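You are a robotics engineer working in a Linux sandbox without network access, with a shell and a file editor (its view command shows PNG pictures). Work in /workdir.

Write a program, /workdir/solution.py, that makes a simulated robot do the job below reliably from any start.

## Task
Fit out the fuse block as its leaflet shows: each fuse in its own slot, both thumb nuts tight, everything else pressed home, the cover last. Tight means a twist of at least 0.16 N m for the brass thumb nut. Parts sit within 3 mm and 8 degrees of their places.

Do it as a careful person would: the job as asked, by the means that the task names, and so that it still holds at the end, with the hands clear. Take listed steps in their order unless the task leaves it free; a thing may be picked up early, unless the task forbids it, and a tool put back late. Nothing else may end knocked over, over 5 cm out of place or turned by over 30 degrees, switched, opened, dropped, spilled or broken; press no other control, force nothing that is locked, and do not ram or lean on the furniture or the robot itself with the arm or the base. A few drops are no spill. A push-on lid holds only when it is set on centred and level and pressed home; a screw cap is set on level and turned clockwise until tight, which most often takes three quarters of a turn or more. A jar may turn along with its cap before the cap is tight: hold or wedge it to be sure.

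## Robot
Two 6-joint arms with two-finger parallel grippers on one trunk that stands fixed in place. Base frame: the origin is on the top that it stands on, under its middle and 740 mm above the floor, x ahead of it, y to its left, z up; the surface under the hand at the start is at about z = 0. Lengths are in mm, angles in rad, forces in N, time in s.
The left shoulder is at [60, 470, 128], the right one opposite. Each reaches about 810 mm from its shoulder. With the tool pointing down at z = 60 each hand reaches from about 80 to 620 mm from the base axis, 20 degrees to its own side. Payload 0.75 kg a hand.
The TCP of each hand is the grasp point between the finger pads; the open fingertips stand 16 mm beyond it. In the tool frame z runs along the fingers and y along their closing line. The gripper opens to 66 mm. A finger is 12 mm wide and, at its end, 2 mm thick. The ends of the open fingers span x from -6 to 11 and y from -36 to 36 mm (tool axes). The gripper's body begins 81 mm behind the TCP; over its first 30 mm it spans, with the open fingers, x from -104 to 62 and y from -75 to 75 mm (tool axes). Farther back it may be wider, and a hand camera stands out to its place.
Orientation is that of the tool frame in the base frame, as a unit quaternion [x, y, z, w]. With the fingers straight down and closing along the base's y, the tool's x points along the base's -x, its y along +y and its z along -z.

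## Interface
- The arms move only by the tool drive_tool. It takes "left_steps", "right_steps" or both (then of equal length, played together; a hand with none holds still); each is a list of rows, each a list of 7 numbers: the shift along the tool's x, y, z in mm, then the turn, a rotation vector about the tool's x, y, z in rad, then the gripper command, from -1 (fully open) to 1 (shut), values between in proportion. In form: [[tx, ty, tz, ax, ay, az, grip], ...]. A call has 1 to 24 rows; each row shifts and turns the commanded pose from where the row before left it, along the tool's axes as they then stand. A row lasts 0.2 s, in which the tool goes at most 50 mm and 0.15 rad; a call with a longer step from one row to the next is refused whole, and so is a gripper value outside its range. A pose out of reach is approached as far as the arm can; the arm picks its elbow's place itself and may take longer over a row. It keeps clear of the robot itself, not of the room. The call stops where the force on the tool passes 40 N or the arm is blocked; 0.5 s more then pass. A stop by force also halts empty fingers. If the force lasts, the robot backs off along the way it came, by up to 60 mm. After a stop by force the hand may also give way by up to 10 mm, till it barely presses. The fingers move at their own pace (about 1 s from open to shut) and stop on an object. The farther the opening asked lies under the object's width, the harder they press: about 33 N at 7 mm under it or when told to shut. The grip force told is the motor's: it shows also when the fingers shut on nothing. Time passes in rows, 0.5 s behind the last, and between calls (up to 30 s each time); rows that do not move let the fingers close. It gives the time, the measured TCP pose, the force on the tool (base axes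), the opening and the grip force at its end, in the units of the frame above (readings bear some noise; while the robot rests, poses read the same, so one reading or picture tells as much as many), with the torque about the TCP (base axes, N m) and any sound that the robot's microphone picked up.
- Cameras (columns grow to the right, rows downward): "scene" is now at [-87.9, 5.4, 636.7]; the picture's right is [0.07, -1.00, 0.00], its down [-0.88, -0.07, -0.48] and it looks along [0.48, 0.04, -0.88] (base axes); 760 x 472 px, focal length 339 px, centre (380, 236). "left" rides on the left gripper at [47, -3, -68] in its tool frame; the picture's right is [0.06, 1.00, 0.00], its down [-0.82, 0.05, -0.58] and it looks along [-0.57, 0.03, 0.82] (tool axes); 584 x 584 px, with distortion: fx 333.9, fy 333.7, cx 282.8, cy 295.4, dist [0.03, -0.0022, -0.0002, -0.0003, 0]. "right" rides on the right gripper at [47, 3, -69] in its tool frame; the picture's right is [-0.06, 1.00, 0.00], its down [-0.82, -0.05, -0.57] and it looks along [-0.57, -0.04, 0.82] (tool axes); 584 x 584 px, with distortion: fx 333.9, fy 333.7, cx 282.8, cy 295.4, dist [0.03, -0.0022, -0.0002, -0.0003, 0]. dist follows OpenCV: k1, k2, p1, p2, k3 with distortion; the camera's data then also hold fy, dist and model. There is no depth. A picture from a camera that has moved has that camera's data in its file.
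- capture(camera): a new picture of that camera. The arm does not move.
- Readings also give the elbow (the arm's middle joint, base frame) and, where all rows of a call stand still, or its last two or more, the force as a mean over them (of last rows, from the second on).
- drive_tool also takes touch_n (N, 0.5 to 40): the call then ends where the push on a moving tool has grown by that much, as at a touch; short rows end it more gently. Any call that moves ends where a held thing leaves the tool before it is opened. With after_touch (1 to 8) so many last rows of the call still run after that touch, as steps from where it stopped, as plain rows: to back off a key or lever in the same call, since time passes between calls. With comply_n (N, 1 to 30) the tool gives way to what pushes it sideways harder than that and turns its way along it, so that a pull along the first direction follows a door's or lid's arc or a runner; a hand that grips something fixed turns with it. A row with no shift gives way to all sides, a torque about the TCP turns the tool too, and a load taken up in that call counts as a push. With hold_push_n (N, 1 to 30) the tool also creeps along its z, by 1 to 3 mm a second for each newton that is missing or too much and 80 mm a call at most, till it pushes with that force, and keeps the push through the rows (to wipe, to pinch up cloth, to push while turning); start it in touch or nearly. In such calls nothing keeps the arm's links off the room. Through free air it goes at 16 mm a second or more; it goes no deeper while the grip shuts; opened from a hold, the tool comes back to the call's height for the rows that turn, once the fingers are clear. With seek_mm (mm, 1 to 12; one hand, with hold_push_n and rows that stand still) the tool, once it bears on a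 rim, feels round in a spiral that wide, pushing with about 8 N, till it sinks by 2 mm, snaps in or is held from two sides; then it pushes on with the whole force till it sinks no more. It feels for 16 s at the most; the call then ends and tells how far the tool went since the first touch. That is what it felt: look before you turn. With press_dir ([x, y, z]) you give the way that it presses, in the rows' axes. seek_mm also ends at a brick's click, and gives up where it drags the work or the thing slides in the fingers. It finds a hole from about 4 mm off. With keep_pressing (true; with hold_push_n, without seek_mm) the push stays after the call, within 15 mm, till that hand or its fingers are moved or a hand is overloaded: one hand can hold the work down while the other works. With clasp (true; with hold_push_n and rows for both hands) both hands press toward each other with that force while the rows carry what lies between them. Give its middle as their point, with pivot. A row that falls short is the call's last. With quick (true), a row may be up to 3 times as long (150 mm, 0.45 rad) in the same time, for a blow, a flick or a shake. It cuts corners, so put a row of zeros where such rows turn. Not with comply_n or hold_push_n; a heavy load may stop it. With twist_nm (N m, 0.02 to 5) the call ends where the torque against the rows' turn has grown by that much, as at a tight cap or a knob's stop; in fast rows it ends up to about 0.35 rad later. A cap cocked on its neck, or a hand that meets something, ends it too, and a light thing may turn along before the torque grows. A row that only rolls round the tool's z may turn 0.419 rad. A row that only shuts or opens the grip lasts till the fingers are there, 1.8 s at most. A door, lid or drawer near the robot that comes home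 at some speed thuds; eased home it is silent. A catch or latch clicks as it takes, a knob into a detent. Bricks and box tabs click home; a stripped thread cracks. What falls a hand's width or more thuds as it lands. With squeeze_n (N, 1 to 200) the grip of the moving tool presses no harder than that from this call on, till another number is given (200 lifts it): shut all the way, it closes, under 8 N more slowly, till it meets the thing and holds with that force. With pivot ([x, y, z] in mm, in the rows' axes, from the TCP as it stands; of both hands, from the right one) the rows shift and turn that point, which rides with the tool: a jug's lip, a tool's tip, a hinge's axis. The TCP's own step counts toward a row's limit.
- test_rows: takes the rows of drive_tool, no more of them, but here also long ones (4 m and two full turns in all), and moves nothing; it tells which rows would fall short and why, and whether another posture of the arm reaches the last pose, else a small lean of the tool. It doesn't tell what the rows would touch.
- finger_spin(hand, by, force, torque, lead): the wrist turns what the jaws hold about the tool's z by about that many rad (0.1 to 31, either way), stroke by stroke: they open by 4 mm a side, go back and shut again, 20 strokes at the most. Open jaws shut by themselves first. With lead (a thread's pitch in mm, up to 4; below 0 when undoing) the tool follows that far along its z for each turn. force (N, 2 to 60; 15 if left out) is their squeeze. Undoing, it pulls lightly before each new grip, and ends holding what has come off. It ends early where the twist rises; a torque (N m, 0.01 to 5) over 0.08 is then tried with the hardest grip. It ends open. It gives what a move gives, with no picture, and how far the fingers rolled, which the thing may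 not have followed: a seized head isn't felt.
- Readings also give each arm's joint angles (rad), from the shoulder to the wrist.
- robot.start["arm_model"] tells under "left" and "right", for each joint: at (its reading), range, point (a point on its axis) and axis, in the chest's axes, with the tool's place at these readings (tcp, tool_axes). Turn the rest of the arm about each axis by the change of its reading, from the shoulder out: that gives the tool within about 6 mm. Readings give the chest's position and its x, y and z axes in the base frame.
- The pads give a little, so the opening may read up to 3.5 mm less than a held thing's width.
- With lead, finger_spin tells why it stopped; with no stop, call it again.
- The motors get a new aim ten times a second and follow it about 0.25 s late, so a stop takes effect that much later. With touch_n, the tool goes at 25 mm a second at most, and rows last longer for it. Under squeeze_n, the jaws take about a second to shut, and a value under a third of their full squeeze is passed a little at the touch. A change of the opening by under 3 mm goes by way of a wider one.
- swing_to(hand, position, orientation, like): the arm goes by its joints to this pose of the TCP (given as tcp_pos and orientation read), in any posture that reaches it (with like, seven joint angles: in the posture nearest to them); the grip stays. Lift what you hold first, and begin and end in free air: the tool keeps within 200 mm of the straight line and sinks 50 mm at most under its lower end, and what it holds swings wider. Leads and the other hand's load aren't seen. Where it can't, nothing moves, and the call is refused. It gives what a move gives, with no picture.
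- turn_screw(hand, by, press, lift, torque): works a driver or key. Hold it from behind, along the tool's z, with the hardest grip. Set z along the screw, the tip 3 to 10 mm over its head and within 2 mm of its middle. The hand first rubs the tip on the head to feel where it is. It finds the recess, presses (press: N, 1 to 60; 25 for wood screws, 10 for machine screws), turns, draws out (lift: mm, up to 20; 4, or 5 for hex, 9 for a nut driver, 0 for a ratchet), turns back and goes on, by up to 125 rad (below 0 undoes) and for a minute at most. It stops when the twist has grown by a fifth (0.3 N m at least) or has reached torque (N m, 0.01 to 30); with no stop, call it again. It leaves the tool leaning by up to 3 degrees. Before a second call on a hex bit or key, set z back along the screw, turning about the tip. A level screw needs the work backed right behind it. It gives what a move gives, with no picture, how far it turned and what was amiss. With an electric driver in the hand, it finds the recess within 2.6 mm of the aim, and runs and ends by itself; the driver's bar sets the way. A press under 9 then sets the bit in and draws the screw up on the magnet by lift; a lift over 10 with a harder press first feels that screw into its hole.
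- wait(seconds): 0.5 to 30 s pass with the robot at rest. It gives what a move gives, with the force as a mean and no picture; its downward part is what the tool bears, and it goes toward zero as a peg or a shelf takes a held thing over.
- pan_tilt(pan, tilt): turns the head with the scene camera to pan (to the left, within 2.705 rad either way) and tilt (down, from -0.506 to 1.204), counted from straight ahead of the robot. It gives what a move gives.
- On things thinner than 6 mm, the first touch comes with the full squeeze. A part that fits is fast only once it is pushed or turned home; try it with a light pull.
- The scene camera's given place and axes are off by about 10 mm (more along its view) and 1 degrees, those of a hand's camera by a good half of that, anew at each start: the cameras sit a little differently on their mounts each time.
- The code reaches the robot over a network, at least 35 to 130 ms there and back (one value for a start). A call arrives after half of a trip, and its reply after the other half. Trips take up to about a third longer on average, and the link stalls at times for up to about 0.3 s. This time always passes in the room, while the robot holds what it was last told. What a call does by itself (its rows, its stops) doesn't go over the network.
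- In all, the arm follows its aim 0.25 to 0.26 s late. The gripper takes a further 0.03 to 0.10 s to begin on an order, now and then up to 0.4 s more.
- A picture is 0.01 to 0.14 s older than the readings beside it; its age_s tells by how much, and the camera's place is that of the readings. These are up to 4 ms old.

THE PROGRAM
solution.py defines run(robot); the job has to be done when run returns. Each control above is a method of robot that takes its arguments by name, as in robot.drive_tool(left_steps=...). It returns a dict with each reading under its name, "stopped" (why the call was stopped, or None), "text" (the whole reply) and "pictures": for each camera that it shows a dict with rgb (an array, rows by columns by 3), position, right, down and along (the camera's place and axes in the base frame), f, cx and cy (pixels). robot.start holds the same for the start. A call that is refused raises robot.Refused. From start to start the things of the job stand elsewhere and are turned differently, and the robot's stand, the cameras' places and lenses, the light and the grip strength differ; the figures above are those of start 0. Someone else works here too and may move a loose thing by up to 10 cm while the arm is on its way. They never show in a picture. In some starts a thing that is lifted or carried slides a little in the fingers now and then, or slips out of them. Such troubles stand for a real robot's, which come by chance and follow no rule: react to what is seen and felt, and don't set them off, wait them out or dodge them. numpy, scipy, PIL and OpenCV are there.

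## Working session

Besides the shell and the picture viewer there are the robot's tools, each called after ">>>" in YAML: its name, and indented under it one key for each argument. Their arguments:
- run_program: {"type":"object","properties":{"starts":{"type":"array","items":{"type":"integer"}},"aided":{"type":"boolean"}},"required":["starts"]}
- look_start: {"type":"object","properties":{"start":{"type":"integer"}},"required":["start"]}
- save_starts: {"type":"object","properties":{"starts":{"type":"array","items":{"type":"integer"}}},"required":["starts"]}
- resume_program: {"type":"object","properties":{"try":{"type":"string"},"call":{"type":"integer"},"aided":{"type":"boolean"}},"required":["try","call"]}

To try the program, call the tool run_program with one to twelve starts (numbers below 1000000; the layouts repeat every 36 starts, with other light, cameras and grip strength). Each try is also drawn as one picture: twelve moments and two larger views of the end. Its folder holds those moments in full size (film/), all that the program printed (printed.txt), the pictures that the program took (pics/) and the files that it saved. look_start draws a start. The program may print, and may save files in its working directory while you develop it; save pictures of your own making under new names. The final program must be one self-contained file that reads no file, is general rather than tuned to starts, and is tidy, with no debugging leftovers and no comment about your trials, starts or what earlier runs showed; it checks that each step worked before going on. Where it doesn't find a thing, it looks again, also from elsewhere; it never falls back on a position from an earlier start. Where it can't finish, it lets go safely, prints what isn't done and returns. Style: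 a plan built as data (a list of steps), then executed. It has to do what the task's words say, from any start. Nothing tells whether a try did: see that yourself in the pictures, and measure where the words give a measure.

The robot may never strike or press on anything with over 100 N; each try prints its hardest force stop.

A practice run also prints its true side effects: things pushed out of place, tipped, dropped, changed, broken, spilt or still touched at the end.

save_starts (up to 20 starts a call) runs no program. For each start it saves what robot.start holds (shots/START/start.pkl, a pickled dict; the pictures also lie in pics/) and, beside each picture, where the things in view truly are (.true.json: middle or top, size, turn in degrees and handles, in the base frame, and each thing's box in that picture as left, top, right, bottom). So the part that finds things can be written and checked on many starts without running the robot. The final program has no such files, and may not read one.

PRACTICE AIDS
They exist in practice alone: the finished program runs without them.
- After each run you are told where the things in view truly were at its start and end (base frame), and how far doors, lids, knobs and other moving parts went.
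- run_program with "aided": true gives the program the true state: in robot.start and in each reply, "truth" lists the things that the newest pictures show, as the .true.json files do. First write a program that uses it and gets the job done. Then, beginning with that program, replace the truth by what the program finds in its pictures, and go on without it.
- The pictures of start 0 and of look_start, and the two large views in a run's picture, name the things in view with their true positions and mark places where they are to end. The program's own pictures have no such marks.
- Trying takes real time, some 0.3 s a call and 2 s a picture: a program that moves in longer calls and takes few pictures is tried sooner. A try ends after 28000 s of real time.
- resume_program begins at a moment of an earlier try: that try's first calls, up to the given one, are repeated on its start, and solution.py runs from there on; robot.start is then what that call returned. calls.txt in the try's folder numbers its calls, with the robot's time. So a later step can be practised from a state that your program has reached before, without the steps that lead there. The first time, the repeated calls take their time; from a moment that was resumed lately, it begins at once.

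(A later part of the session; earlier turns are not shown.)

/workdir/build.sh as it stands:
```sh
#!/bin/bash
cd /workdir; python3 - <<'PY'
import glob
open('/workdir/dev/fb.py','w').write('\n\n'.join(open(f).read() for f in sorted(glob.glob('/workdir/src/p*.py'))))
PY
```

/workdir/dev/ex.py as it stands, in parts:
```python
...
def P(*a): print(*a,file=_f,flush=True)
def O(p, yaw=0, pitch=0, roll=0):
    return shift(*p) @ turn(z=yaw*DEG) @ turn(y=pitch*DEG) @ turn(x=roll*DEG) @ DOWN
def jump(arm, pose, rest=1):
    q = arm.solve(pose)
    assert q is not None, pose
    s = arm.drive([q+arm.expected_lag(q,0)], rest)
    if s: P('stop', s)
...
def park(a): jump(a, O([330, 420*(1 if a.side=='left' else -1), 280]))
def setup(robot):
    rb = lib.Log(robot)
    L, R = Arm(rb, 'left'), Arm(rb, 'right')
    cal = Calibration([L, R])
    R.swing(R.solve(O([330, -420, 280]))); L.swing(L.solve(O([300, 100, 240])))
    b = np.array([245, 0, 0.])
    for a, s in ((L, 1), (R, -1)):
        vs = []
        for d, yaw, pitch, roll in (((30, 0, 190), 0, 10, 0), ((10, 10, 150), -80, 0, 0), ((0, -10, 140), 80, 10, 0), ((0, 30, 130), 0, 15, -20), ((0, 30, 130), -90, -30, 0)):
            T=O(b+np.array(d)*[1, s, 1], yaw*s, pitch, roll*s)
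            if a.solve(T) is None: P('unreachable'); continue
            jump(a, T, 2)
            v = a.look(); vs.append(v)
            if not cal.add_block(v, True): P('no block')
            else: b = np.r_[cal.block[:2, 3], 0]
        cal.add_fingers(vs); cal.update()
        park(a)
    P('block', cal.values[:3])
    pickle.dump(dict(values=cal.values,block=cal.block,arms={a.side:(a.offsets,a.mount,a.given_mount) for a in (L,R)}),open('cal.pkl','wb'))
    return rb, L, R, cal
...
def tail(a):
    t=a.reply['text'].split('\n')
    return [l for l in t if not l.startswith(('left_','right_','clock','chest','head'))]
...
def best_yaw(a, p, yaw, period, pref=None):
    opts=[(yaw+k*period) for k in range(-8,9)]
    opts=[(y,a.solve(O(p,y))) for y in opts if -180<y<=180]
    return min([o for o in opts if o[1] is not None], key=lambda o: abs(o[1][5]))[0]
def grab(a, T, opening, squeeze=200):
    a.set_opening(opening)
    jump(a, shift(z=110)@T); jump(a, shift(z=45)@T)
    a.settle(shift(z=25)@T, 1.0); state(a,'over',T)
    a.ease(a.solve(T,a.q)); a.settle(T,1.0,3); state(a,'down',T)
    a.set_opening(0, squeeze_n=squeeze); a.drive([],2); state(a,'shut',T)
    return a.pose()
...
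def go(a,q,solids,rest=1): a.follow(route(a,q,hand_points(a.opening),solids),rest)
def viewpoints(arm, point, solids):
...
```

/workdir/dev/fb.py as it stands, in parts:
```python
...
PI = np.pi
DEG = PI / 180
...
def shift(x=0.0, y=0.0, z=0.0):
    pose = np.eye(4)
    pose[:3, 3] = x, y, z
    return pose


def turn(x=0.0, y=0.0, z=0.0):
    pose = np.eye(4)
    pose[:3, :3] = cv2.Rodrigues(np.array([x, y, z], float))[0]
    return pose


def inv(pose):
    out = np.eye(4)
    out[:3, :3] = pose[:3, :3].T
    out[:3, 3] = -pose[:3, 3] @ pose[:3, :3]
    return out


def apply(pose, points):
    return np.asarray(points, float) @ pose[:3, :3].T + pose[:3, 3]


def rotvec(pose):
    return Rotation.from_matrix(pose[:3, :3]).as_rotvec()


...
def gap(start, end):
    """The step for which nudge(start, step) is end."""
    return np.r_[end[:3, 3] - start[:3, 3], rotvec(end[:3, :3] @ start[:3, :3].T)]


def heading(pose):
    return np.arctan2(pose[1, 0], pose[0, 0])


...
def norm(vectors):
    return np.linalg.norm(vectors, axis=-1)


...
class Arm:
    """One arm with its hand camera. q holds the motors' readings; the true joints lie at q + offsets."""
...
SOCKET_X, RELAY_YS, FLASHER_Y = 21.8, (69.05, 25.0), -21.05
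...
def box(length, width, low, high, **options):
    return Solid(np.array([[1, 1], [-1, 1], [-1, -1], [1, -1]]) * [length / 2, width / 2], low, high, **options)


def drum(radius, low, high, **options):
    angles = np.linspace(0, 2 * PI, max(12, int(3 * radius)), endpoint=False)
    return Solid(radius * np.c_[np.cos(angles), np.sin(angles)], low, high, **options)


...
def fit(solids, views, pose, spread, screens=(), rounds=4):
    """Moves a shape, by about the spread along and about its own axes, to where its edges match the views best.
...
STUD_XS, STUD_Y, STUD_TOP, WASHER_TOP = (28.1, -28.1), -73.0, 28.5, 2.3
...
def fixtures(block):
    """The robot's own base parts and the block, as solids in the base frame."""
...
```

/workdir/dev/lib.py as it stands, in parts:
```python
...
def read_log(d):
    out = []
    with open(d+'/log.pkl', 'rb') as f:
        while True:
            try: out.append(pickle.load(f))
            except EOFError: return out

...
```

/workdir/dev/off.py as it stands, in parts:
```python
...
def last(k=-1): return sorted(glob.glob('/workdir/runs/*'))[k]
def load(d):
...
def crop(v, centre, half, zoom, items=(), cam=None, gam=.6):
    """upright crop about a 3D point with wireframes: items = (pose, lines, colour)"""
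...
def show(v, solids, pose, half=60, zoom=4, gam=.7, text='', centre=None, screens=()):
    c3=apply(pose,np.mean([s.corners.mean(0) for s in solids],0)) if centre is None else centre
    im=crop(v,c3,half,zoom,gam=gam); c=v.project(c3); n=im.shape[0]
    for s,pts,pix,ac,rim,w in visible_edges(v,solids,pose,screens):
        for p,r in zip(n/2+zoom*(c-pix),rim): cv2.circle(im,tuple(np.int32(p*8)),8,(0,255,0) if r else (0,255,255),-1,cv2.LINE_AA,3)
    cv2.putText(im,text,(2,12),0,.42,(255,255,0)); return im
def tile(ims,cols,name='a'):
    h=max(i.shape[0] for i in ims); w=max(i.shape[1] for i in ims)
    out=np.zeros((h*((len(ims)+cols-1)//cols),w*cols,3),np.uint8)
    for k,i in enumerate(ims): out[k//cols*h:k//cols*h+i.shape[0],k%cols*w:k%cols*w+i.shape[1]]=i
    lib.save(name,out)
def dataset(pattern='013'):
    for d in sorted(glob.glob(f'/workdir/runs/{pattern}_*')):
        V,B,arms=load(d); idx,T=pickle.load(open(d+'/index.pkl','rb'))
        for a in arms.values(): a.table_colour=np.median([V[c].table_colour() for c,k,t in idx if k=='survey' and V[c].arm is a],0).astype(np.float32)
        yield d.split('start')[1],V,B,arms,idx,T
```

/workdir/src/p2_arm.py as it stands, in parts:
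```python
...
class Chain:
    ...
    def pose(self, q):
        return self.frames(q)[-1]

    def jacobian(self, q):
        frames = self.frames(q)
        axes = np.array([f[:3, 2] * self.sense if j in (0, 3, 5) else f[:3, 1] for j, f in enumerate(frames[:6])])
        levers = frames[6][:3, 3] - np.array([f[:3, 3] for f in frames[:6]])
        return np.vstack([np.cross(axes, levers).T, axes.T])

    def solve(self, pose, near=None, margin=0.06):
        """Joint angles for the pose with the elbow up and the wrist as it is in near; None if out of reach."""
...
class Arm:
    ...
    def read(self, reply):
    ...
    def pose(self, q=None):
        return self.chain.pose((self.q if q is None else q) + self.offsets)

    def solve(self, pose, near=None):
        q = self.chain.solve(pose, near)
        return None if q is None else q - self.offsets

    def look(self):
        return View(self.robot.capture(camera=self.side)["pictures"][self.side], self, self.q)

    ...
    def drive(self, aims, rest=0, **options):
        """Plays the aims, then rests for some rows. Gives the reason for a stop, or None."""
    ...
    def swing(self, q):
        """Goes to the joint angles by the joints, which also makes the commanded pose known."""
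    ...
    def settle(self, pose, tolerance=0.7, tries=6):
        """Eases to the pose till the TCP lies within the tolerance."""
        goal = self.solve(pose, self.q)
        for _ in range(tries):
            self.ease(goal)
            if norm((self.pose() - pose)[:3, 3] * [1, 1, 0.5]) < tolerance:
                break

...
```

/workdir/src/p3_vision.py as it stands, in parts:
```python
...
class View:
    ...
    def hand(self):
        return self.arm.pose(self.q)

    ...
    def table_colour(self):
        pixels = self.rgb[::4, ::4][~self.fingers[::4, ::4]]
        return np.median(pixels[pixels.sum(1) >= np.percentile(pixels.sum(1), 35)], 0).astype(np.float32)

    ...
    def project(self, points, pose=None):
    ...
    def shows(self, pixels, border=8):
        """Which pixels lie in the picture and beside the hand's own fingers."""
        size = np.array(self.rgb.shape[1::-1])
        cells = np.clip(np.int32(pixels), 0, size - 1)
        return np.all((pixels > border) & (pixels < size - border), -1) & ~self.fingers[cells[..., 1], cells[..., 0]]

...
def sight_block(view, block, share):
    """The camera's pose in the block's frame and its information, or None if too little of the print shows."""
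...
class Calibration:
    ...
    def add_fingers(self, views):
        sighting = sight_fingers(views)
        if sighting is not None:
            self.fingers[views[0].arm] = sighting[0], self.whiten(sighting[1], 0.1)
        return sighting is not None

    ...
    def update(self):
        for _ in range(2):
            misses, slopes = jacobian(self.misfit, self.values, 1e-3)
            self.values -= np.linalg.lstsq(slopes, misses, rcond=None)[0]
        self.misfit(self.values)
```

View /workdir/view/a.png

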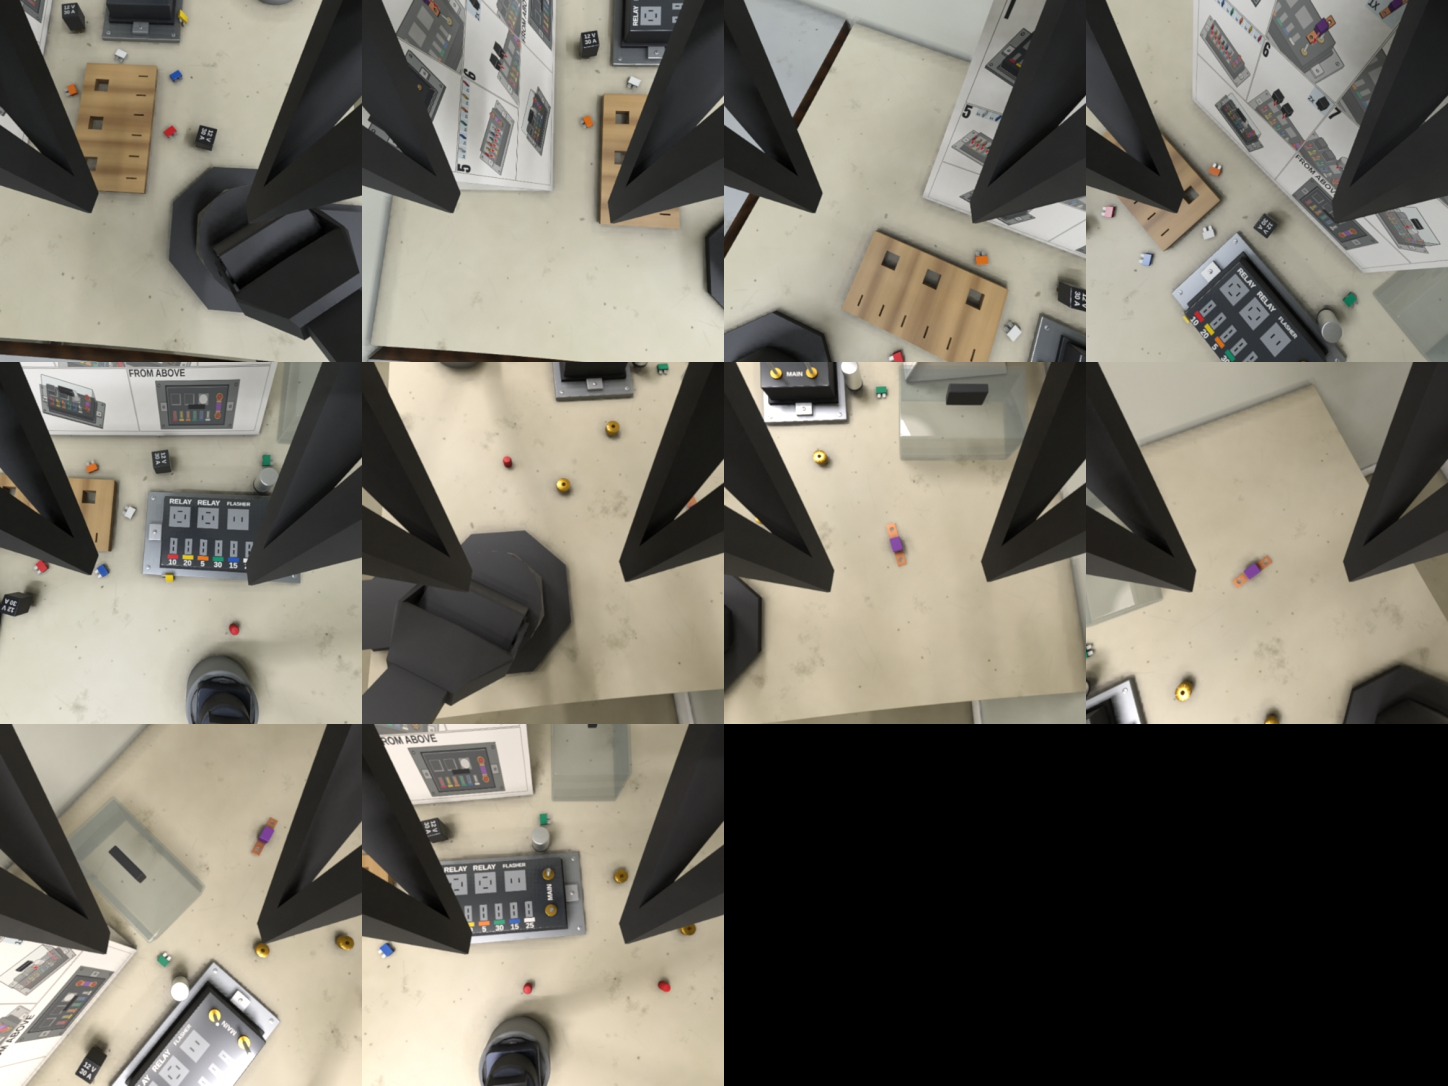

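```bash
cd /workdir; cat > src/p6_parts.py <<'E'
# ---------------------------------------------------------------- the parts; each has its origin at its foot, z up as fitted

def fuse_shape(colour):
    return [box(19, 6, 8, 20, paint=colour)] + [box(5.2, 0.8, 0, 8, at=shift(side * 4.63)) for side in (-1, 1)]


RELAY_SHAPE = [box(28, 28, 11.5, 36.5, paint="black")]
RELAY_BLADES = [box(6.3, 0.8, 0, 11.5, at=turn(z=k * PI / 2) @ shift(y=8.42)) for k in range(4)]
FLASHER_SHAPE = [drum(15, 11.5, 45)]
FLASHER_BLADES = [box(6.3, 0.8, 0, 11.5, at=shift(y=side * 6.0)) for side in (-1, 1)]
NUT_SHAPE = [drum(12, 0, 13, paint="brass"), drum(3, 13, 13.1)]
BOOT_SHAPE = [drum(7.5, 0, 15, taper=0.83, paint="red")]
STRIP_SHAPE = [box(24, 18, 0, 14, paint="purple"), box(76, 16, 0, 1.6, paint="copper")]
STRIP_SHAPE += [drum(4, 1.6, 1.7, at=shift(x)) for x in STUD_XS]
COVER_SHAPE = [box(197, 117, 0, 70), box(60, 10, 70, 95, paint="black")]
E
./build.sh; cd dev; cat > b4.py <<'E'
from off import *
import sys
def model(t):
    n=t['name']; c=np.array(t['centre']); T=shift(c[0],c[1],0)@turn(z=t['yaw']*DEG)
    if 'relay' in n: return RELAY_SHAPE,T
    if 'flasher' in n: return FLASHER_SHAPE,T
    if 'nut' in n: return NUT_SHAPE,T
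    if 'boot' in n: return BOOT_SHAPE,T
    if 'strip' in n: return STRIP_SHAPE,T@turn(z=PI/2)
    if 'cover' in n: return COVER_SHAPE,T
if __name__=='__main__':
  ims=[]
  for s,V,B,arms,idx,T in dataset():
    if s not in sys.argv[1].split(','): continue
    for t in T:
        if not any(n in t['name'] for n in sys.argv[2].split(',')): continue
        vs=[V[c] for c,k,u in idx if k=='close' and u==t]
        sh,p=model(t); rot=0.1*(sh not in (FLASHER_SHAPE,NUT_SHAPE,BOOT_SHAPE))
        p,m=fit(sh,vs,p,[8,8,1,0,0,rot]); p,m=fit(sh,vs,p,[2,2,2,0,0,rot])
        ps=[fit(sh,[v],p,[1,1,0,0,0,rot/3]) for v in vs]
        print(s,t['name'],'%.2f'%m,p[:3,3]-np.r_[t['centre'][:2],0],[ (gap(p,q)[:2],round(mm,2)) for q,mm in ps])
        h=int(sys.argv[3])
        for v in vs: ims.append(show(v,sh,p,h,140/h,text=s+' %.2f'%m))
  tile(ims,4)
E
python3 b4.py 0,18,24 nut,boot 45
```

```text
0 brass thumb nut 0.52 [-6.26 -0.65 -3.  ] [(array([ 0.19, -0.03]), np.float64(0.53)), (array([-0.46, -0.11]), np.float64(0.51))]
0 red stud boot 0.66 [-3.85  0.39  0.13] [(array([0., 0.]), np.float64(0.6)), (array([0., 0.]), np.float64(0.64))]
0 brass thumb nut 0.49 [-5.07  0.18 -1.81] [(array([-0.15,  0.12]), np.float64(0.5)), (array([ 0.01, -0.12]), np.float64(0.47))]
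0 red stud boot 0.64 [-4.91  0.07 -0.59] [(array([-0.1 ,  0.68]), np.float64(0.57)), (array([ 0.1 , -0.02]), np.float64(0.67))]
18 brass thumb nut 0.50 [-0.19 -0.08 -3.49] [(array([0.1 , 0.05]), np.float64(0.47)), (array([-0.18,  0.03]), np.float64(0.51))]
18 red stud boot 0.62 [ 0.33 -0.   -0.02] [(array([ 0.05, -0.1 ]), np.float64(0.62)), (array([0., 0.]), np.float64(0.56))]
18 brass thumb nut 0.47 [-0.77 -1.97 -3.41] [(array([-0.04,  0.14]), np.float64(0.48)), (array([-0.11, -0.27]), np.float64(0.44))]
18 red stud boot 0.65 [-1.06 -1.15  0.55] [(array([0.19, 0.14]), np.float64(0.62)), (array([-0.12, -0.04]), np.float64(0.63))]
24 red stud boot 0.65 [0.06 1.14 1.46] [(array([0.01, 0.11]), np.float64(0.62)), (array([-0.11,  0.02]), np.float64(0.61))]
24 brass thumb nut 0.53 [ 1.44  0.74 -3.02] [(array([-0.03,  0.12]), np.float64(0.55)), (array([ 0.01, -0.12]), np.float64(0.49))]
24 red stud boot 0.67 [-0.18  1.24  0.71] [(array([-0.08,  0.07]), np.float64(0.64)), (array([0., 0.]), np.float64(0.63))]
24 brass thumb nut 0.59 [-0.02  1.6  -3.22] [(array([ 0.14, -0.24]), np.float64(0.6)), (array([-0.13,  0.3 ]), np.float64(0.59))]
```

View /workdir/view/a.png

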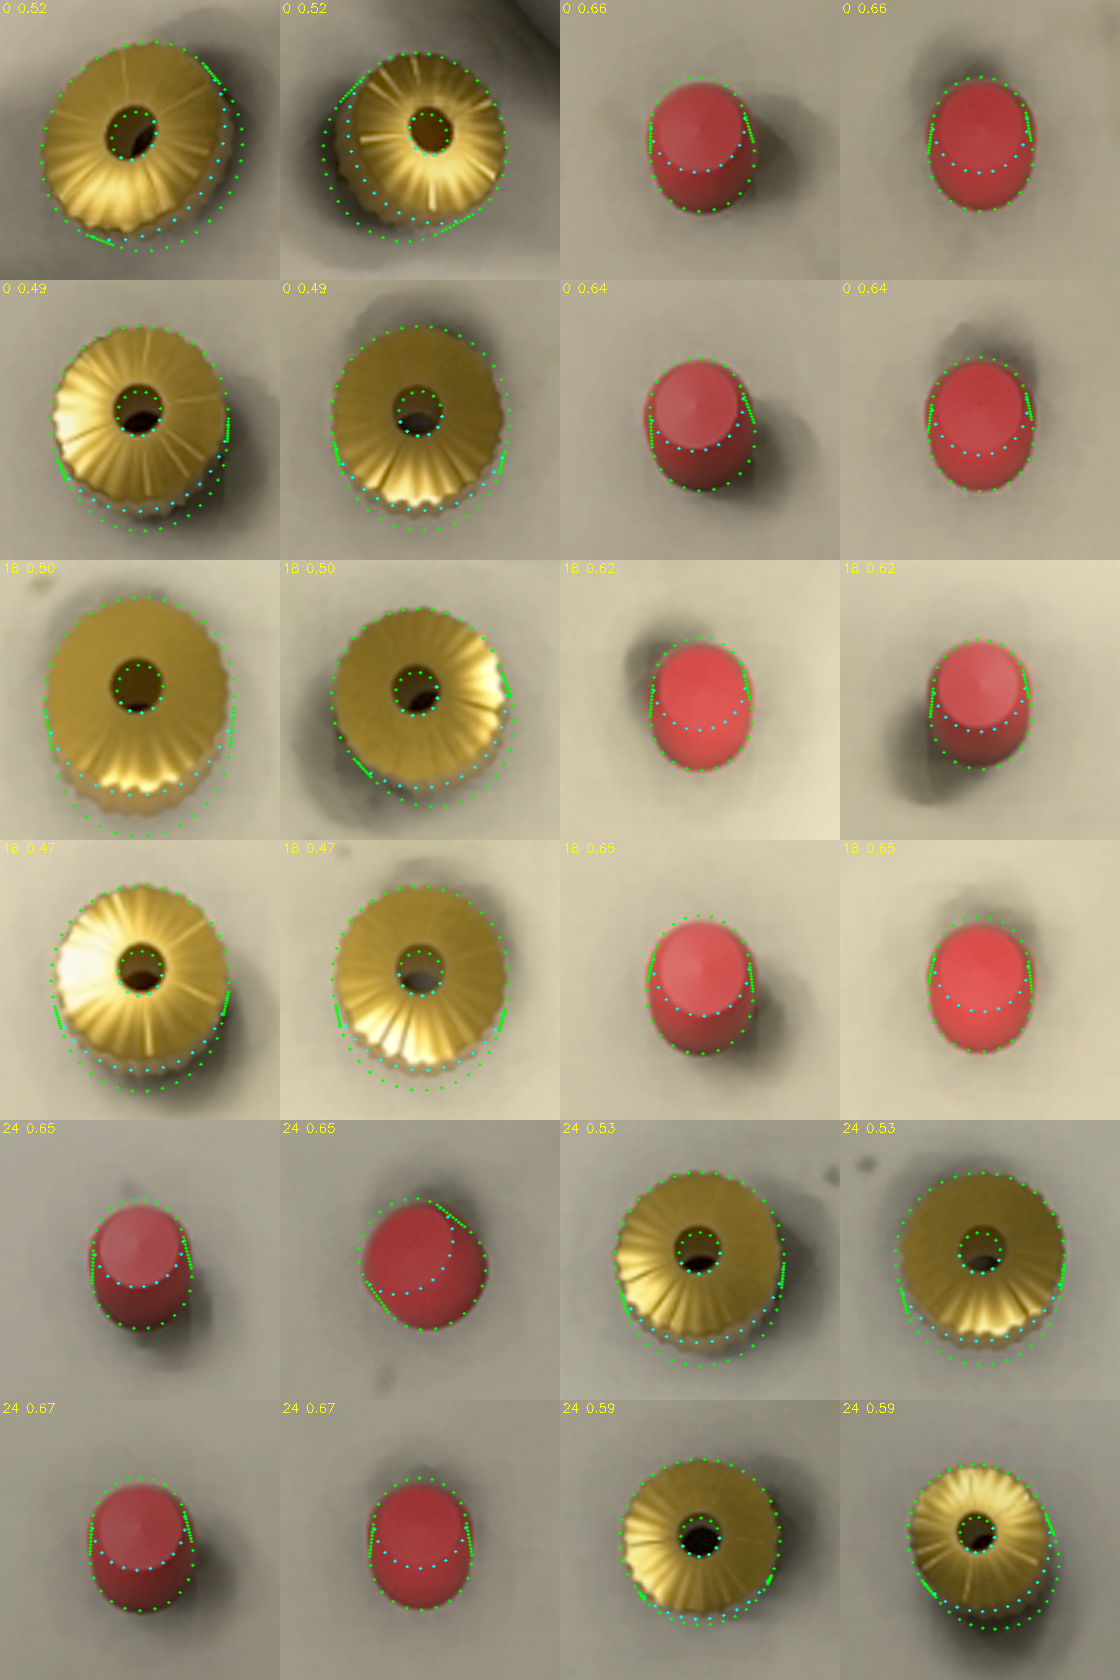

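```bash
cd /workdir/dev; grep pic ../runs/011_start0/out.txt | tr '\n' ';'; cat > b5.py <<'E'
from off import *
from b4 import model
ims=[]
for s,V,B,arms,idx,T in dataset():
    for t in T:
        if 'nut' not in t['name'] and 'boot' not in t['name']: continue
        vs=[V[c] for c,k,u in idx if k=='close' and u==t]
        sh,p=model(t)
        p,m=fit(sh,vs,p,[8,8,1,0,0,0]); p,m=fit(sh,vs,p,[2,2,2,0,0,0])
        c=p[:3,3]+[0,0,7]
        for n,v in V.items():
            px=v.project(c); r=v.pose[:3,3]-c; el=np.arcsin(r[2]/norm(r))/DEG
            if v.shows(px,25) and el<42 and norm(r)<260 and apply(inv(v.pose),c)[2]>0:
                h=334*17/norm(r)*1.3
                im=crop(v,c,h,100/h,gam=.8); cv2.putText(im,'%s el%d d%d'%(s,el,norm(r)),(2,12),0,.45,(255,0,0)); ims.append((el+norm(r)/10,im))
ims.sort(key=lambda a:a[0]); tile([i for _,i in ims[:18]],6)
E
python3 b5.py
```

```text
pic strip0 25;pic strip1 29;pic strip3 33;pic nut0 37;pic nut1 41;pic boot0 45;pic boot1 49;pic cover1 53;pic cover2 57;pic cover3 61;pic stud0 65;pic stud1 69;pic stud2 73;
```

View /workdir/view/a.png

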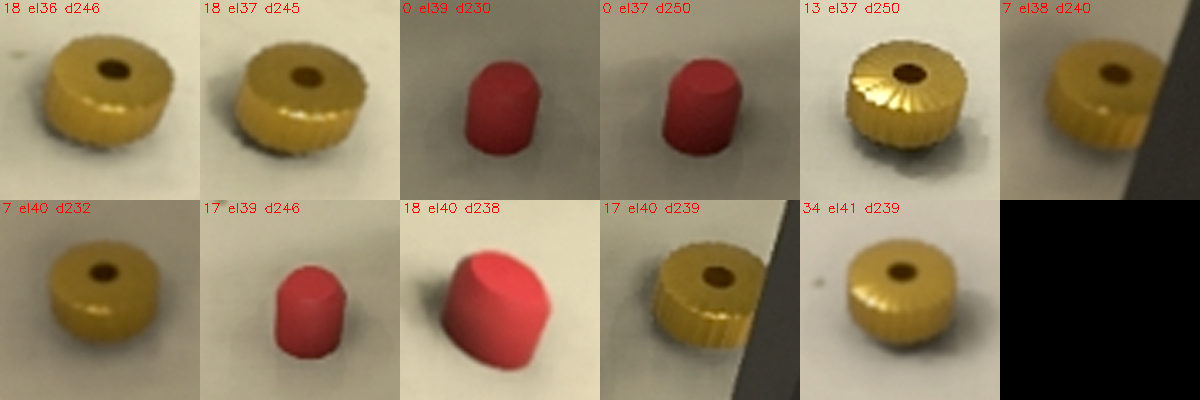

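```bash
cd /workdir; sed -i 's/NUT_SHAPE = .*/NUT_SHAPE = [drum(11.8, 4, 13, paint="brass"), drum(3.2, 13, 13.1)]/' src/p6_parts.py; ./build.sh; cd dev; python3 b4.py 0,18,24,34,7 nut 45; python3 b4.py 0,14,24,34,7 relay,flasher,strip 75; python3 - <<'E'
s=open('/workdir/dev/ex.py').read()
s=s.replace("        cal.add_fingers(vs); cal.update()\n        park(a)\n","        cal.add_fingers(vs); cal.update()\n        park(a); a.table_colour=a.look().table_colour()\n")
s=s.replace("arms={a.side:(a.offsets","table={a.side:a.table_colour for a in (L,R)},arms={a.side:(a.offsets")
s+='''
def model(t):
    n=t['name']; c=np.array(t['centre']); T=shift(c[0],c[1],0)@turn(z=t['yaw']*DEG)
    if 'relay' in n: return RELAY_SHAPE,T
    if 'flasher' in n: return FLASHER_SHAPE,T
    if 'nut' in n: return NUT_SHAPE,T
    if 'boot' in n: return BOOT_SHAPE,T
    if 'strip' in n: return STRIP_SHAPE,T@turn(z=PI/2)
    if 'cover' in n: return COVER_SHAPE,T
def two_views(a,point,solids):
    used=[]; vs=[]
    for spin,q in viewpoints(a,np.array(point),solids):
        if any(abs(spin-u)<60 for u in used): continue
        used.append(spin); go(a,q,solids,2); vs.append(a.look())
        if len(used)==2: break
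    return vs
def locate(a,t,solids):
    sh,p=model(t); rot=0.1*(sh not in (FLASHER_SHAPE,NUT_SHAPE,BOOT_SHAPE))
    vs=two_views(a,t['centre'],solids)
    p,m=fit(sh,vs,p,[8,8,1,0,0,rot]); p,m=fit(sh,vs,p,[2,2,2,0,0,rot])
    P('located',t['name'],p[:3,3],heading(p)/DEG,m)
    return sh,p
def in_hand(a,sh,held,spread,name=None):
    v=a.look(); p,m=fit(sh,[v],v.hand@held,spread); new=inv(v.hand)@p
    P('in hand',a.robot.n,gap(held,new)[:3],gap(held,new)[3:]/DEG,round(m,2))
    return new,v
def block_here(v,cal):
    s=sight_block(v,cal.block,0.3)
    if s is None: P('no block'); return cal.block
    B=v.pose@inv(s[0]); P('block here',gap(cal.block,B)[:3],gap(cal.block,B)[3:]/DEG); return B
def pstate(a,tag,held,place):
    g=inv(place)@a.pose()@held
    P(tag,a.robot.n,round(a.reply['clock'],1),'p',g[:3,3],'r',rotvec(g)/DEG,'F',a.force,'op',a.opening,tail(a))
'''
open('/workdir/dev/ex.py','w').write(s)
E
cat > /workdir/solution.py <<'E'
import sys; sys.path.insert(0, '/workdir/dev')
from ex import *
def run(robot):
    rb, L, R, cal = setup(robot)
    solids=fixtures(cal.block); a=L
    t=[t for t in robot.start['truth'] if 'relay' in t['name']][0]
    sh,p=locate(a,t,solids)
    yaw=best_yaw(a,p[:3,3]+[0,0,34],heading(p)/DEG,90)
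    T=O(p[:3,3]+[0,0,34],yaw)@shift(-3.2)
    p=shift(*p[:3,3])@turn(z=yaw*DEG)
    grab(a,T,50)
    held=inv(a.pose())@p; held[1,3]=0
    jump(a,shift(z=100)@T)
    held,v=in_hand(a,sh,held,[1.5,.3,1,.02,.03,.02])
    place=cal.block@shift(SOCKET_X,RELAY_YS[0],-11.5)@turn(z=-PI/2)
    jump(a,shift(z=70)@place@inv(held))
    for off in ((0,0),(1,0),(0,1),(2,0),(0,2),(-3,0)):
        goal=place@shift(*off,15)
        a.swing(a.solve(shift(z=12)@goal@inv(held),a.q))
        a.settle(goal@inv(held),0.4)
        held,v=in_hand(a,sh,held,[1,.3,.5,.01,.02,.02]); B=block_here(v,cal)
        pstate(a,'hover %s'%(off,),held,place)
        for n in (4,10):
            a.drive([],10,hold_push_n=n); pstate(a,' push %d'%n,held,place)
            if (inv(place)@a.pose()@held)[2,3]<9: break
        else:
            a.drive([],3,hold_push_n=8,seek_mm=4); pstate(a,' seek',held,place)
        a.look()
        a.lag=np.zeros(6)
        a.swing(a.solve(shift(z=25)@a.pose(),a.q)); pstate(a,' out',held,place)
E
```

```text
0 brass thumb nut 0.64 [-6.16 -0.76 -2.08] [(array([0.13, 0.05]), np.float64(0.62)), (array([-0.31, -0.03]), np.float64(0.64))]
0 brass thumb nut 0.58 [-4.77  0.32 -1.68] [(array([-0.15,  0.16]), np.float64(0.59)), (array([ 0.14, -0.18]), np.float64(0.56))]
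18 brass thumb nut 0.58 [-0.12  0.09 -2.76] [(array([0.24, 0.09]), np.float64(0.59)), (array([-0.24, -0.29]), np.float64(0.58))]
18 brass thumb nut 0.55 [-0.53 -1.92 -2.92] [(array([0.13, 0.34]), np.float64(0.56)), (array([ 0.2, -0.2]), np.float64(0.55))]
24 brass thumb nut 0.62 [ 1.34  0.66 -2.16] [(array([0.14, 0.27]), np.float64(0.64)), (array([-0.1 , -0.31]), np.float64(0.6))]
24 brass thumb nut 0.70 [ 0.14  1.64 -2.22] [(array([ 0.1 , -0.13]), np.float64(0.66)), (array([-0.13,  0.14]), np.float64(0.72))]
34 brass thumb nut 0.53 [-1.92  0.47 -3.4 ] [(array([-0.03,  0.25]), np.float64(0.54)), (array([-0.17, -0.59]), np.float64(0.54))]
34 brass thumb nut 0.54 [ 0.07 -1.88 -3.23] [(array([-0.04,  0.34]), np.float64(0.54)), (array([-0.2, -0.5]), np.float64(0.54))]
7 brass thumb nut 0.61 [-0.57  0.21 -2.64] [(array([0.01, 0.22]), np.float64(0.62)), (array([ 0.05, -0.34]), np.float64(0.59))]
7 brass thumb nut 0.59 [-0.33  0.04 -2.77] [(array([0.05, 0.19]), np.float64(0.61)), (array([-0.08, -0.45]), np.float64(0.57))]
0 main fuse strip 0.58 [-3.56  0.34 -1.71] [(array([0.11, 0.24]), np.float64(0.57)), (array([-0.2, -0.2]), np.float64(0.63))]
0 black relay 0.47 [-6.73  1.17 -2.74] [(array([ 0.23, -0.1 ]), np.float64(0.48)), (array([-0.33,  0.21]), np.float64(0.52))]
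0 black relay 0.50 [-7.    0.44 -3.03] [(array([ 0.41, -0.16]), np.float64(0.52)), (array([-0.32,  0.15]), np.float64(0.56))]
0 silver flasher can 0.36 [-5.53  1.89 -0.68] [(array([-0.  , -0.44]), np.float64(0.39)), (array([-0.66,  0.69]), np.float64(0.38))]
14 main fuse strip 0.56 [ 7.54  0.29 -1.63] [(array([0.37, 0.34]), np.float64(0.62)), (array([-0.1, -0.1]), np.float64(0.57))]
14 black relay 0.50 [10.36  1.19 -3.01] [(array([ 0.27, -0.08]), np.float64(0.52)), (array([-0.18,  0.07]), np.float64(0.51))]
14 black relay 0.43 [ 8.97  2.03 -2.45] [(array([ 0.34, -0.45]), np.float64(0.41)), (array([-0.12,  0.16]), np.float64(0.51))]
14 silver flasher can 0.35 [12.22  2.75  0.97] [(array([ 0.13, -0.3 ]), np.float64(0.33)), (array([-0.04,  0.14]), np.float64(0.36))]
24 main fuse strip 0.54 [ 0.92  1.03 -2.43] [(array([0.1 , 0.26]), np.float64(0.55)), (array([ 0.02, -0.27]), np.float64(0.58))]
24 black relay 0.56 [ 1.79  2.47 -3.42] [(array([-0.27,  0.08]), np.float64(0.52)), (array([ 0.38, -0.13]), np.float64(0.64))]
24 black relay 0.42 [ 1.24  2.36 -3.19] [(array([ 0.11, -0.2 ]), np.float64(0.46)), (array([-0.41,  0.51]), np.float64(0.42))]
24 silver flasher can 0.35 [0.3  0.99 1.79] [(array([ 0.1 , -0.01]), np.float64(0.37)), (array([0., 0.]), np.float64(0.32))]
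34 main fuse strip 0.54 [ 0.62  2.09 -3.57] [(array([ 0.23, -0.07]), np.float64(0.61)), (array([-0.33,  0.44]), np.float64(0.54))]
34 black relay 0.68 [-7.69 -1.29 -4.6 ] [(array([0.06, 0.04]), np.float64(0.88)), (array([-1.31,  0.27]), np.float64(0.68))]
34 black relay 0.50 [-5.21  1.85 -3.42] [(array([ 0.38, -0.11]), np.float64(0.53)), (array([-0.23,  0.17]), np.float64(0.54))]
34 silver flasher can 0.38 [-2.87  1.85  0.03] [(array([0., 0.]), np.float64(0.38)), (array([-0.32, -1.37]), np.float64(0.4))]
7 main fuse strip 0.54 [ 0.21 -0.75 -2.57] [(array([0.  , 0.56]), np.float64(0.54)), (array([ 0.06, -0.17]), np.float64(0.59))]
7 black relay 0.48 [ 1.23 -1.65 -2.68] [(array([-0.38,  0.42]), np.float64(0.56)), (array([-0.12, -0.29]), np.float64(0.49))]
7 black relay 0.18 [-5.42  1.93  0.94] [(array([-0.02, -0.03]), np.float64(0.17)), (array([-0.04,  0.04]), np.float64(0.17))]
7 silver flasher can 0.36 [ 0.9  -1.74 -2.78] [(array([-0.09, -0.01]), np.float64(0.33)), (array([0.11, 0.17]), np.float64(0.37))]
```

>>> run_program:
  starts: [0]
  aided: true

```text
start 0: the program ran to its end; ended at 124 s after 93 calls; force stops 0; side effects: fb relay is still touched; picture: runs/014_start0/film.png
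truly, at the start (base frame, mm): main fuse strip middle [224.0, -387.0, 7.0], turned 156.0 degrees; orange fuse middle [356.0, 230.0, 3.0], turned 151.0 degrees; red fuse middle [162.0, 361.0, 3.0], turned -107.0 degrees; blue fuse middle [213.0, 140.0, 8.0], turned -90.0 degrees; yellow fuse middle [333.0, 156.0, 3.0], turned 33.0 degrees; white fuse middle [105.0, -23.0, 3.0], turned -91.0 degrees; green fuse middle [273.0, 469.0, 3.0], turned 39.0 degrees; black relay middle [128.0, 239.0, 18.0], turned 149.0 degrees; black relay middle [126.0, 151.0, 18.0], turned -24.0 degrees; silver flasher can middle [334.0, 73.0, 22.0], turned 156.0 degrees; brass thumb nut middle [63.0, -55.0, 7.0], turned 157.0 degrees; red stud boot middle [286.0, -296.0, 7.0], turned 138.0 degrees; brass thumb nut middle [201.0, -244.0, 7.0], turned -157.0 degrees; red stud boot middle [203.0, -182.0, 7.0], turned -49.0 degrees; clear cover middle [391.0, -120.0, 48.0], turned 78.0 degrees; fuse rest middle [270.0, 305.0, 7.0], turned -90.0 degrees
truly, at the end (base frame, mm): main fuse strip middle [224.0, -387.0, 7.0], turned 156.0 degrees; orange fuse middle [356.0, 230.0, 3.0], turned 151.0 degrees; red fuse middle [162.0, 361.0, 3.0], turned -107.0 degrees; blue fuse middle [213.0, 140.0, 8.0], turned -90.0 degrees; yellow fuse middle [333.0, 156.0, 3.0], turned 33.0 degrees; white fuse middle [105.0, -23.0, 3.0], turned -91.0 degrees; green fuse middle [273.0, 469.0, 3.0], turned 39.0 degrees; black relay middle [265.0, 81.0, 77.0], turned 180.0 degrees; black relay middle [126.0, 151.0, 18.0], turned -24.0 degrees; silver flasher can middle [334.0, 73.0, 22.0], turned 156.0 degrees; brass thumb nut middle [63.0, -55.0, 7.0], turned 157.0 degrees; red stud boot middle [286.0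, -296.0, 7.0], turned 138.0 degrees; brass thumb nut middle [201.0, -244.0, 7.0], turned -157.0 degrees; red stud boot middle [203.0, -182.0, 7.0], turned -49.0 degrees; clear cover middle [391.0, -120.0, 48.0], turned 78.0 degrees; fuse rest middle [270.0, 305.0, 7.0], turned -90.0 degrees
```

```bash
cd /workdir; cat runs/014_start0/out.txt | cut -c1-330
```

```text
unreachable
block [238.16   5.76  -0.08]
located black relay [120.66 239.88  -2.69] 149.6524928350444 0.4547054249629768
over 58.5 p [ 0.04  0.2  25.31] r [-0.17 -0.11 -0.04] F [ 0.4 -1.5  0.3] op 50.2 0.1 ["left joints allow a turn about the tool's z of: [2.269, -3.665]"]
down 61.5 p [-0.01 -0.32  0.55] r [-0.17 -0.04 -0.18] F [ 0.  -1.3  1. ] op 50.2 0.1 ["left joints allow a turn about the tool's z of: [2.269, -3.665]"]
shut 63.8 p [0.07 0.37 0.28] r [-0.04 -0.02 -0.17] F [0.  0.8 6.9] op 26.8 32.7 ["left joints allow a turn about the tool's z of: [2.269, -3.665]"]
in hand 38 [-1.03  0.14  2.38] [0.39 2.62 0.44] 0.94
in hand 46 [ 0.67 -0.17 -0.43] [-0.19  0.66 -0.89] 0.41
block here [-0.26  0.01  0.18] [ 0.03  0.33 -0.01]
hover (0, 0) 46 73.9 p [-0.72 -0.08 16.05] r [0.12 0.63 1.05] F [0.1 0.3 0.1] op 26.8 ["left joints allow a turn about the tool's z of: [2.618, -3.491]"]
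 push 4 47 76.7 p [4.3  2.67 8.78] r [ 0.8  -0.54  1.02] F [0.7 0.3 8.2] op 26.8 ["left joints allow a turn about the tool's z of: [2.618, -3.491]"]
 out 49 77.7 p [ 1.32  1.36 26.53] r [0.28 0.52 1.02] F [ 0.3 -0.5 -0.9] op 26.8 []
in hand 57 [-0.11  0.16  0.36] [-0.27  0.2   0.36] 0.45
block here [-0.06  0.24 -0.05] [-0.02  0.29 -0.04]
hover (1, 0) 57 85.2 p [ 2.53  1.11 16.57] r [ 0.41  0.08 -0.28] F [-1.1  1.1 -0.8] op 26.8 ["left joints allow a turn about the tool's z of: [2.618, -3.491]"]
 push 4 58 88.0 p [11.42  4.93  8.52] r [ 1.27 -1.61 -0.25] F [-1.3  1.3  9.6] op 26.8 ["left joints allow a turn about the tool's z of: [2.618, -3.491]"]
 out 60 89.0 p [ 8.45  3.72 26.04] r [ 0.67 -0.61 -0.25] F [ 0.7  0.4 -1.4] op 26.8 []
in hand 65 [ 0.19  0.05 -0.43] [ 0.69 -0.01  0.28] 0.45
block here [-0.12  0.32 -0.09] [ 0.02  0.28 -0.07]
hover (0, 1) 65 93.3 p [-0.22  1.29 15.48] r [-0.56 -0.01 -0.31] F [-1.6  1.2 -1.7] op 26.8 ["left joints allow a turn about the tool's z of: [2.618, -3.491]"]
 push 4 66 96.1 p [9.42 6.14 9.06] r [ 0.43 -1.96 -0.2 ] F [-0.8  2.1  9.9] op 26.8 ["left joints allow a turn about the tool's z of: [2.618, -3.491]"]
 push 10 67 98.7 p [10.37  6.67  8.93] r [ 0.54 -2.2  -0.19] F [-0.5  0.7 10. ] op 26.8 ["left joints allow a turn about the tool's z of: [2.618, -3.491]"]
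 out 69 99.7 p [ 7.42  5.27 26.26] r [ 0.   -1.22 -0.21] F [ 0.3  0.2 -1.3] op 26.8 []
in hand 73 [-0.02 -0.05 -0.  ] [ 0.28 -0.02  0.33] 0.44
block here [-0.19  0.18  0.21] [ 0.03  0.32 -0.01]
hover (2, 0) 73 102.9 p [ 2.03  0.25 15.17] r [-0.29 -0.07 -0.31] F [ 0.4 -0.5 -0.7] op 26.8 ["left joints allow a turn about the tool's z of: [2.618, -3.491]"]
 push 4 74 105.7 p [9.25 2.81 8.79] r [ 0.4  -1.42 -0.31] F [0.8 0.4 8.1] op 26.8 ["left joints allow a turn about the tool's z of: [2.618, -3.491]"]
 out 76 106.7 p [ 6.12  1.43 26.2 ] r [-0.14 -0.42 -0.37] F [-0.4 -0.4 -1.5] op 26.8 []
in hand 84 [-0.09 -0.13  0.13] [-0.19 -0.   -0.4 ] 0.47
block here [-0.16 -0.16  0.17] [-0.05  0.11 -0.06]
hover (0, 2) 84 114.0 p [ 0.12  1.64 14.6 ] r [ 0.18 -0.02  0.42] F [0.6 0.1 0.8] op 26.8 ["left joints allow a turn about the tool's z of: [2.618, -3.491]"]
 push 4 85 116.8 p [3.37 3.25 8.62] r [ 0.28 -0.44  0.49] F [ 1.5 -1.9  4.4] op 26.8 ["left joints allow a turn about the tool's z of: [2.618, -3.491]"]
 out 87 117.8 p [ 0.33  2.2  26.55] r [0.02 0.42 0.4 ] F [ 0.2  0.  -1.6] op 26.8 []
in hand 90 [-0.    0.09  0.18] [0.38 0.09 0.54] 0.41
block here [-0.31  0.01  0.15] [ 0.03  0.26 -0.01]
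hover (-3, 0) 90 120.1 p [-2.8  -0.09 14.85] r [-0.47  0.22 -0.54] F [-0.2 -0.8  0.7] op 26.8 ["left joints allow a turn about the tool's z of: [2.618, -3.491]"]
 push 4 91 122.9 p [-2.92  0.02  8.46] r [-0.5   0.23 -0.58] F [ 1.5 -2.1  2.9] op 26.8 ["left joints allow a turn about the tool's z of: [2.618, -3.491]"]
 out 93 123.9 p [-6.11 -1.56 26.5 ] r [-1.    1.32 -0.62] F [-0.1 -0.1 -1.9] op 26.8 []
```

```bash
cd /workdir/dev; cat > b6.py <<'E'
from off import *
d=last(); log=lib.read_log(d)
r=_R=type('R',(),{})(); r.start=log[0][3]
a=Arm(r,'left'); q0=None
for n,name,kw,rr in log:
    if 'left_tcp_pos' not in rr or name=='capture': continue
    a.read(rr)
    if 39<=n<=67:
        rows=np.array(kw.get('left_steps',[[0]*7]))
        print(n,name,len(rows),rows[:,:3].sum(0),{k:v for k,v in kw.items() if k in('hold_push_n',)},'dq',(a.q-q0)*1000,'tcp',rr['left_tcp_pos'])
    q0=a.q
print(log[58][3]['text'])
print(a.chain.jacobian(a.q))
E
python3 b6.py
```

```text
39 drive_tool 6 [-120.63  181.69    3.31] {} dq [-216.13  616.24 -745.38   12.16   69.37  308.79] tcp [258.5, 66.5, 137.7]
40 swing_to 1 [0 0 0] {} dq [  -3.67   29.44   74.16    2.17 -120.13   -2.14] tcp [261.4, 64.5, 103.8]
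41 drive_tool 6 [ 5.12  0.65 19.72] {} dq [ -4.26  25.48  34.13   3.01 -45.15   0.45] tcp [261.8, 67.1, 82.9]
42 drive_tool 2 [-3.84 -0.57 -7.49] {} dq [0.02 1.96 0.18 0.03 3.46 0.04] tcp [261.4, 67.8, 81.9]
43 drive_tool 2 [-1.39  0.34 -5.42] {} dq [-0.22 -3.47  0.36 -0.51 -3.42 -0.05] tcp [261.9, 67.3, 83.4]
44 drive_tool 2 [ 2.6  -0.58 11.17] {} dq [ 0.15  0.82 -0.12  0.46 -6.39 -0.12] tcp [262.4, 66.1, 83.2]
45 drive_tool 2 [-0.62  0.   -5.26] {} dq [-0.02 -0.11  0.46  0.44  7.14 -0.01] tcp [261.6, 67.4, 83.0]
47 drive_tool 10 [0. 0. 0.] {'hold_push_n': 4} dq [  0.39  10.14  11.27  -1.18 -44.95  -0.48] tcp [264.1, 63.2, 75.9]
49 swing_to 1 [0 0 0] {} dq [ -0.31 -17.1  -37.84  -0.76  75.57   1.06] tcp [262.8, 65.5, 93.5]
50 swing_to 1 [0 0 0] {} dq [  0.03   0.02  -1.95   6.36  -2.41 -20.19] tcp [262.3, 64.0, 94.2]
51 drive_tool 4 [ 5.32  0.63 19.69] {} dq [ -0.56   9.46  20.79   3.99 -26.83  -5.36] tcp [261.4, 65.0, 84.2]
52 drive_tool 3 [ -1.17   0.9  -10.04] {} dq [ -2.78  -0.61   8.63  -0.3  -11.07  -0.58] tcp [262.4, 66.0, 82.1]
53 drive_tool 2 [-0.7  -2.09  0.12] {} dq [-1.15 -4.62  7.6   1.27 -9.47 -0.37] tcp [262.6, 66.4, 82.1]
54 drive_tool 2 [-3.41 -0.39  6.17] {} dq [ 2.46  4.06 -7.34 -1.3   8.95  4.16] tcp [261.9, 65.7, 82.3]
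55 drive_tool 2 [ 4.84  0.17 -0.64] {} dq [-0.1  -0.76  5.35 -0.   -3.37 -0.24] tcp [261.5, 66.6, 81.1]
56 drive_tool 2 [-5.55  2.21 -5.15] {} dq [ -0.41   0.32 -10.6   -0.28   5.7   -0.83] tcp [262.7, 64.8, 84.0]
58 drive_tool 10 [0. 0. 0.] {'hold_push_n': 4} dq [  1.4   16.47   4.98   0.92 -54.57   0.24] tcp [266.2, 57.1, 76.2]
60 swing_to 1 [0 0 0] {} dq [ -1.32 -16.85 -37.6    0.53  74.78   0.41] tcp [265.1, 59.4, 93.6]
61 swing_to 1 [0 0 0] {} dq [-1.6  -5.16 11.58  4.73 10.91 -0.32] tcp [262.4, 64.1, 92.3]
62 drive_tool 4 [ 5.6   1.12 19.67] {} dq [ -6.97   1.72  28.38   0.79 -31.48  -7.53] tcp [264.1, 67.7, 83.6]
63 drive_tool 2 [-2.7  -4.1  -4.55] {} dq [ 3.91  0.08  8.7   0.19 -6.89  3.57] tcp [261.9, 68.1, 81.1]
64 drive_tool 2 [-4.11  6.4  -5.69] {} dq [-1.14 -0.36 -4.23 -1.2   0.71  0.67] tcp [263.1, 67.4, 82.5]
66 drive_tool 10 [0. 0. 0.] {'hold_push_n': 4} dq [  0.12  14.49   2.63   1.47 -55.25   0.16] tcp [267.6, 59.1, 76.4]
67 drive_tool 10 [0. 0. 0.] {'hold_push_n': 10} dq [-0.2   0.32  0.32  0.42 -5.25 -0.37] tcp [268.1, 58.3, 76.3]
clock: 88.0
left_tcp_pos: [266.2, 57.1, 76.2]
left_orientation: [0.684, 0.726, -0.046, 0.054]
left_contact_force: [-1.3, 1.3, 9.6]
left_mean force: [-0.2, 0.8, 2.93]
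left_torque: [0.19, 0.04, -0.01]
left_opening: 26.8
left_finger_force: 33.0
left_joint angles: [1.084, 0.349, 0.0, 1.616, 0.059, 1.045, -0.454]
left_elbow: [133.0, 329.0, 390.4]
right_tcp_pos: [332.7, -419.7, 282.8]
right_orientation: [-0.018, 1.0, 0.007, 0.009]
right_contact_force: [0.5, 0.4, -0.1]
right_mean force: [0.57, 0.02, 0.01]
right_torque: [0.01, -0.01, 0.04]
right_opening: 65.9
right_finger_force: 0.0
right_joint angles: [0.175, -0.271, 0.0, 1.676, 0.01, 1.717, 0.14]
right_elbow: [40.7, -474.3, 433.9]
left joints allow a turn about the tool's z of: [2.618, -3.491]
chest position: [0.1, -0.1, 128.0]
chest axes: [[1.0, 0.0, 0.0001], [0.0, 1.0, 0.0], [-0.0001, 0.0, 1.0]]
head pan, tilt: [0.075, 1.072]
[[-397.41  -16.13 -141.68 -158.64  -97.2    -0.  ]
 [-200.02   30.4   266.98  -87.94  173.78   -0.  ]
 [   0.   -444.8  -297.11    9.02  -15.28    0.  ]
 [  -0.      0.88    0.88   -0.44    0.87    0.01]
 [  -0.      0.47    0.47    0.83    0.48    0.09]
 [  -1.      0.      0.      0.34   -0.05    1.  ]]
```

```bash
cd /workdir/dev; cat > b7.py <<'E'
from off import *
import sys
V,B,arms=load(last())
ims=[]
for n in map(int,sys.argv[1].split(',')):
    v=V[n]; ims.append(crop(v,apply(v.hand,[3,0,15]),130,1.5,gam=.6)); cv2.putText(ims[-1],str(n),(2,12),0,.45,(255,0,0))
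tile(ims,3)
E
python3 b7.py 38,46,48,59,90,92
```

```text
(no output)
```

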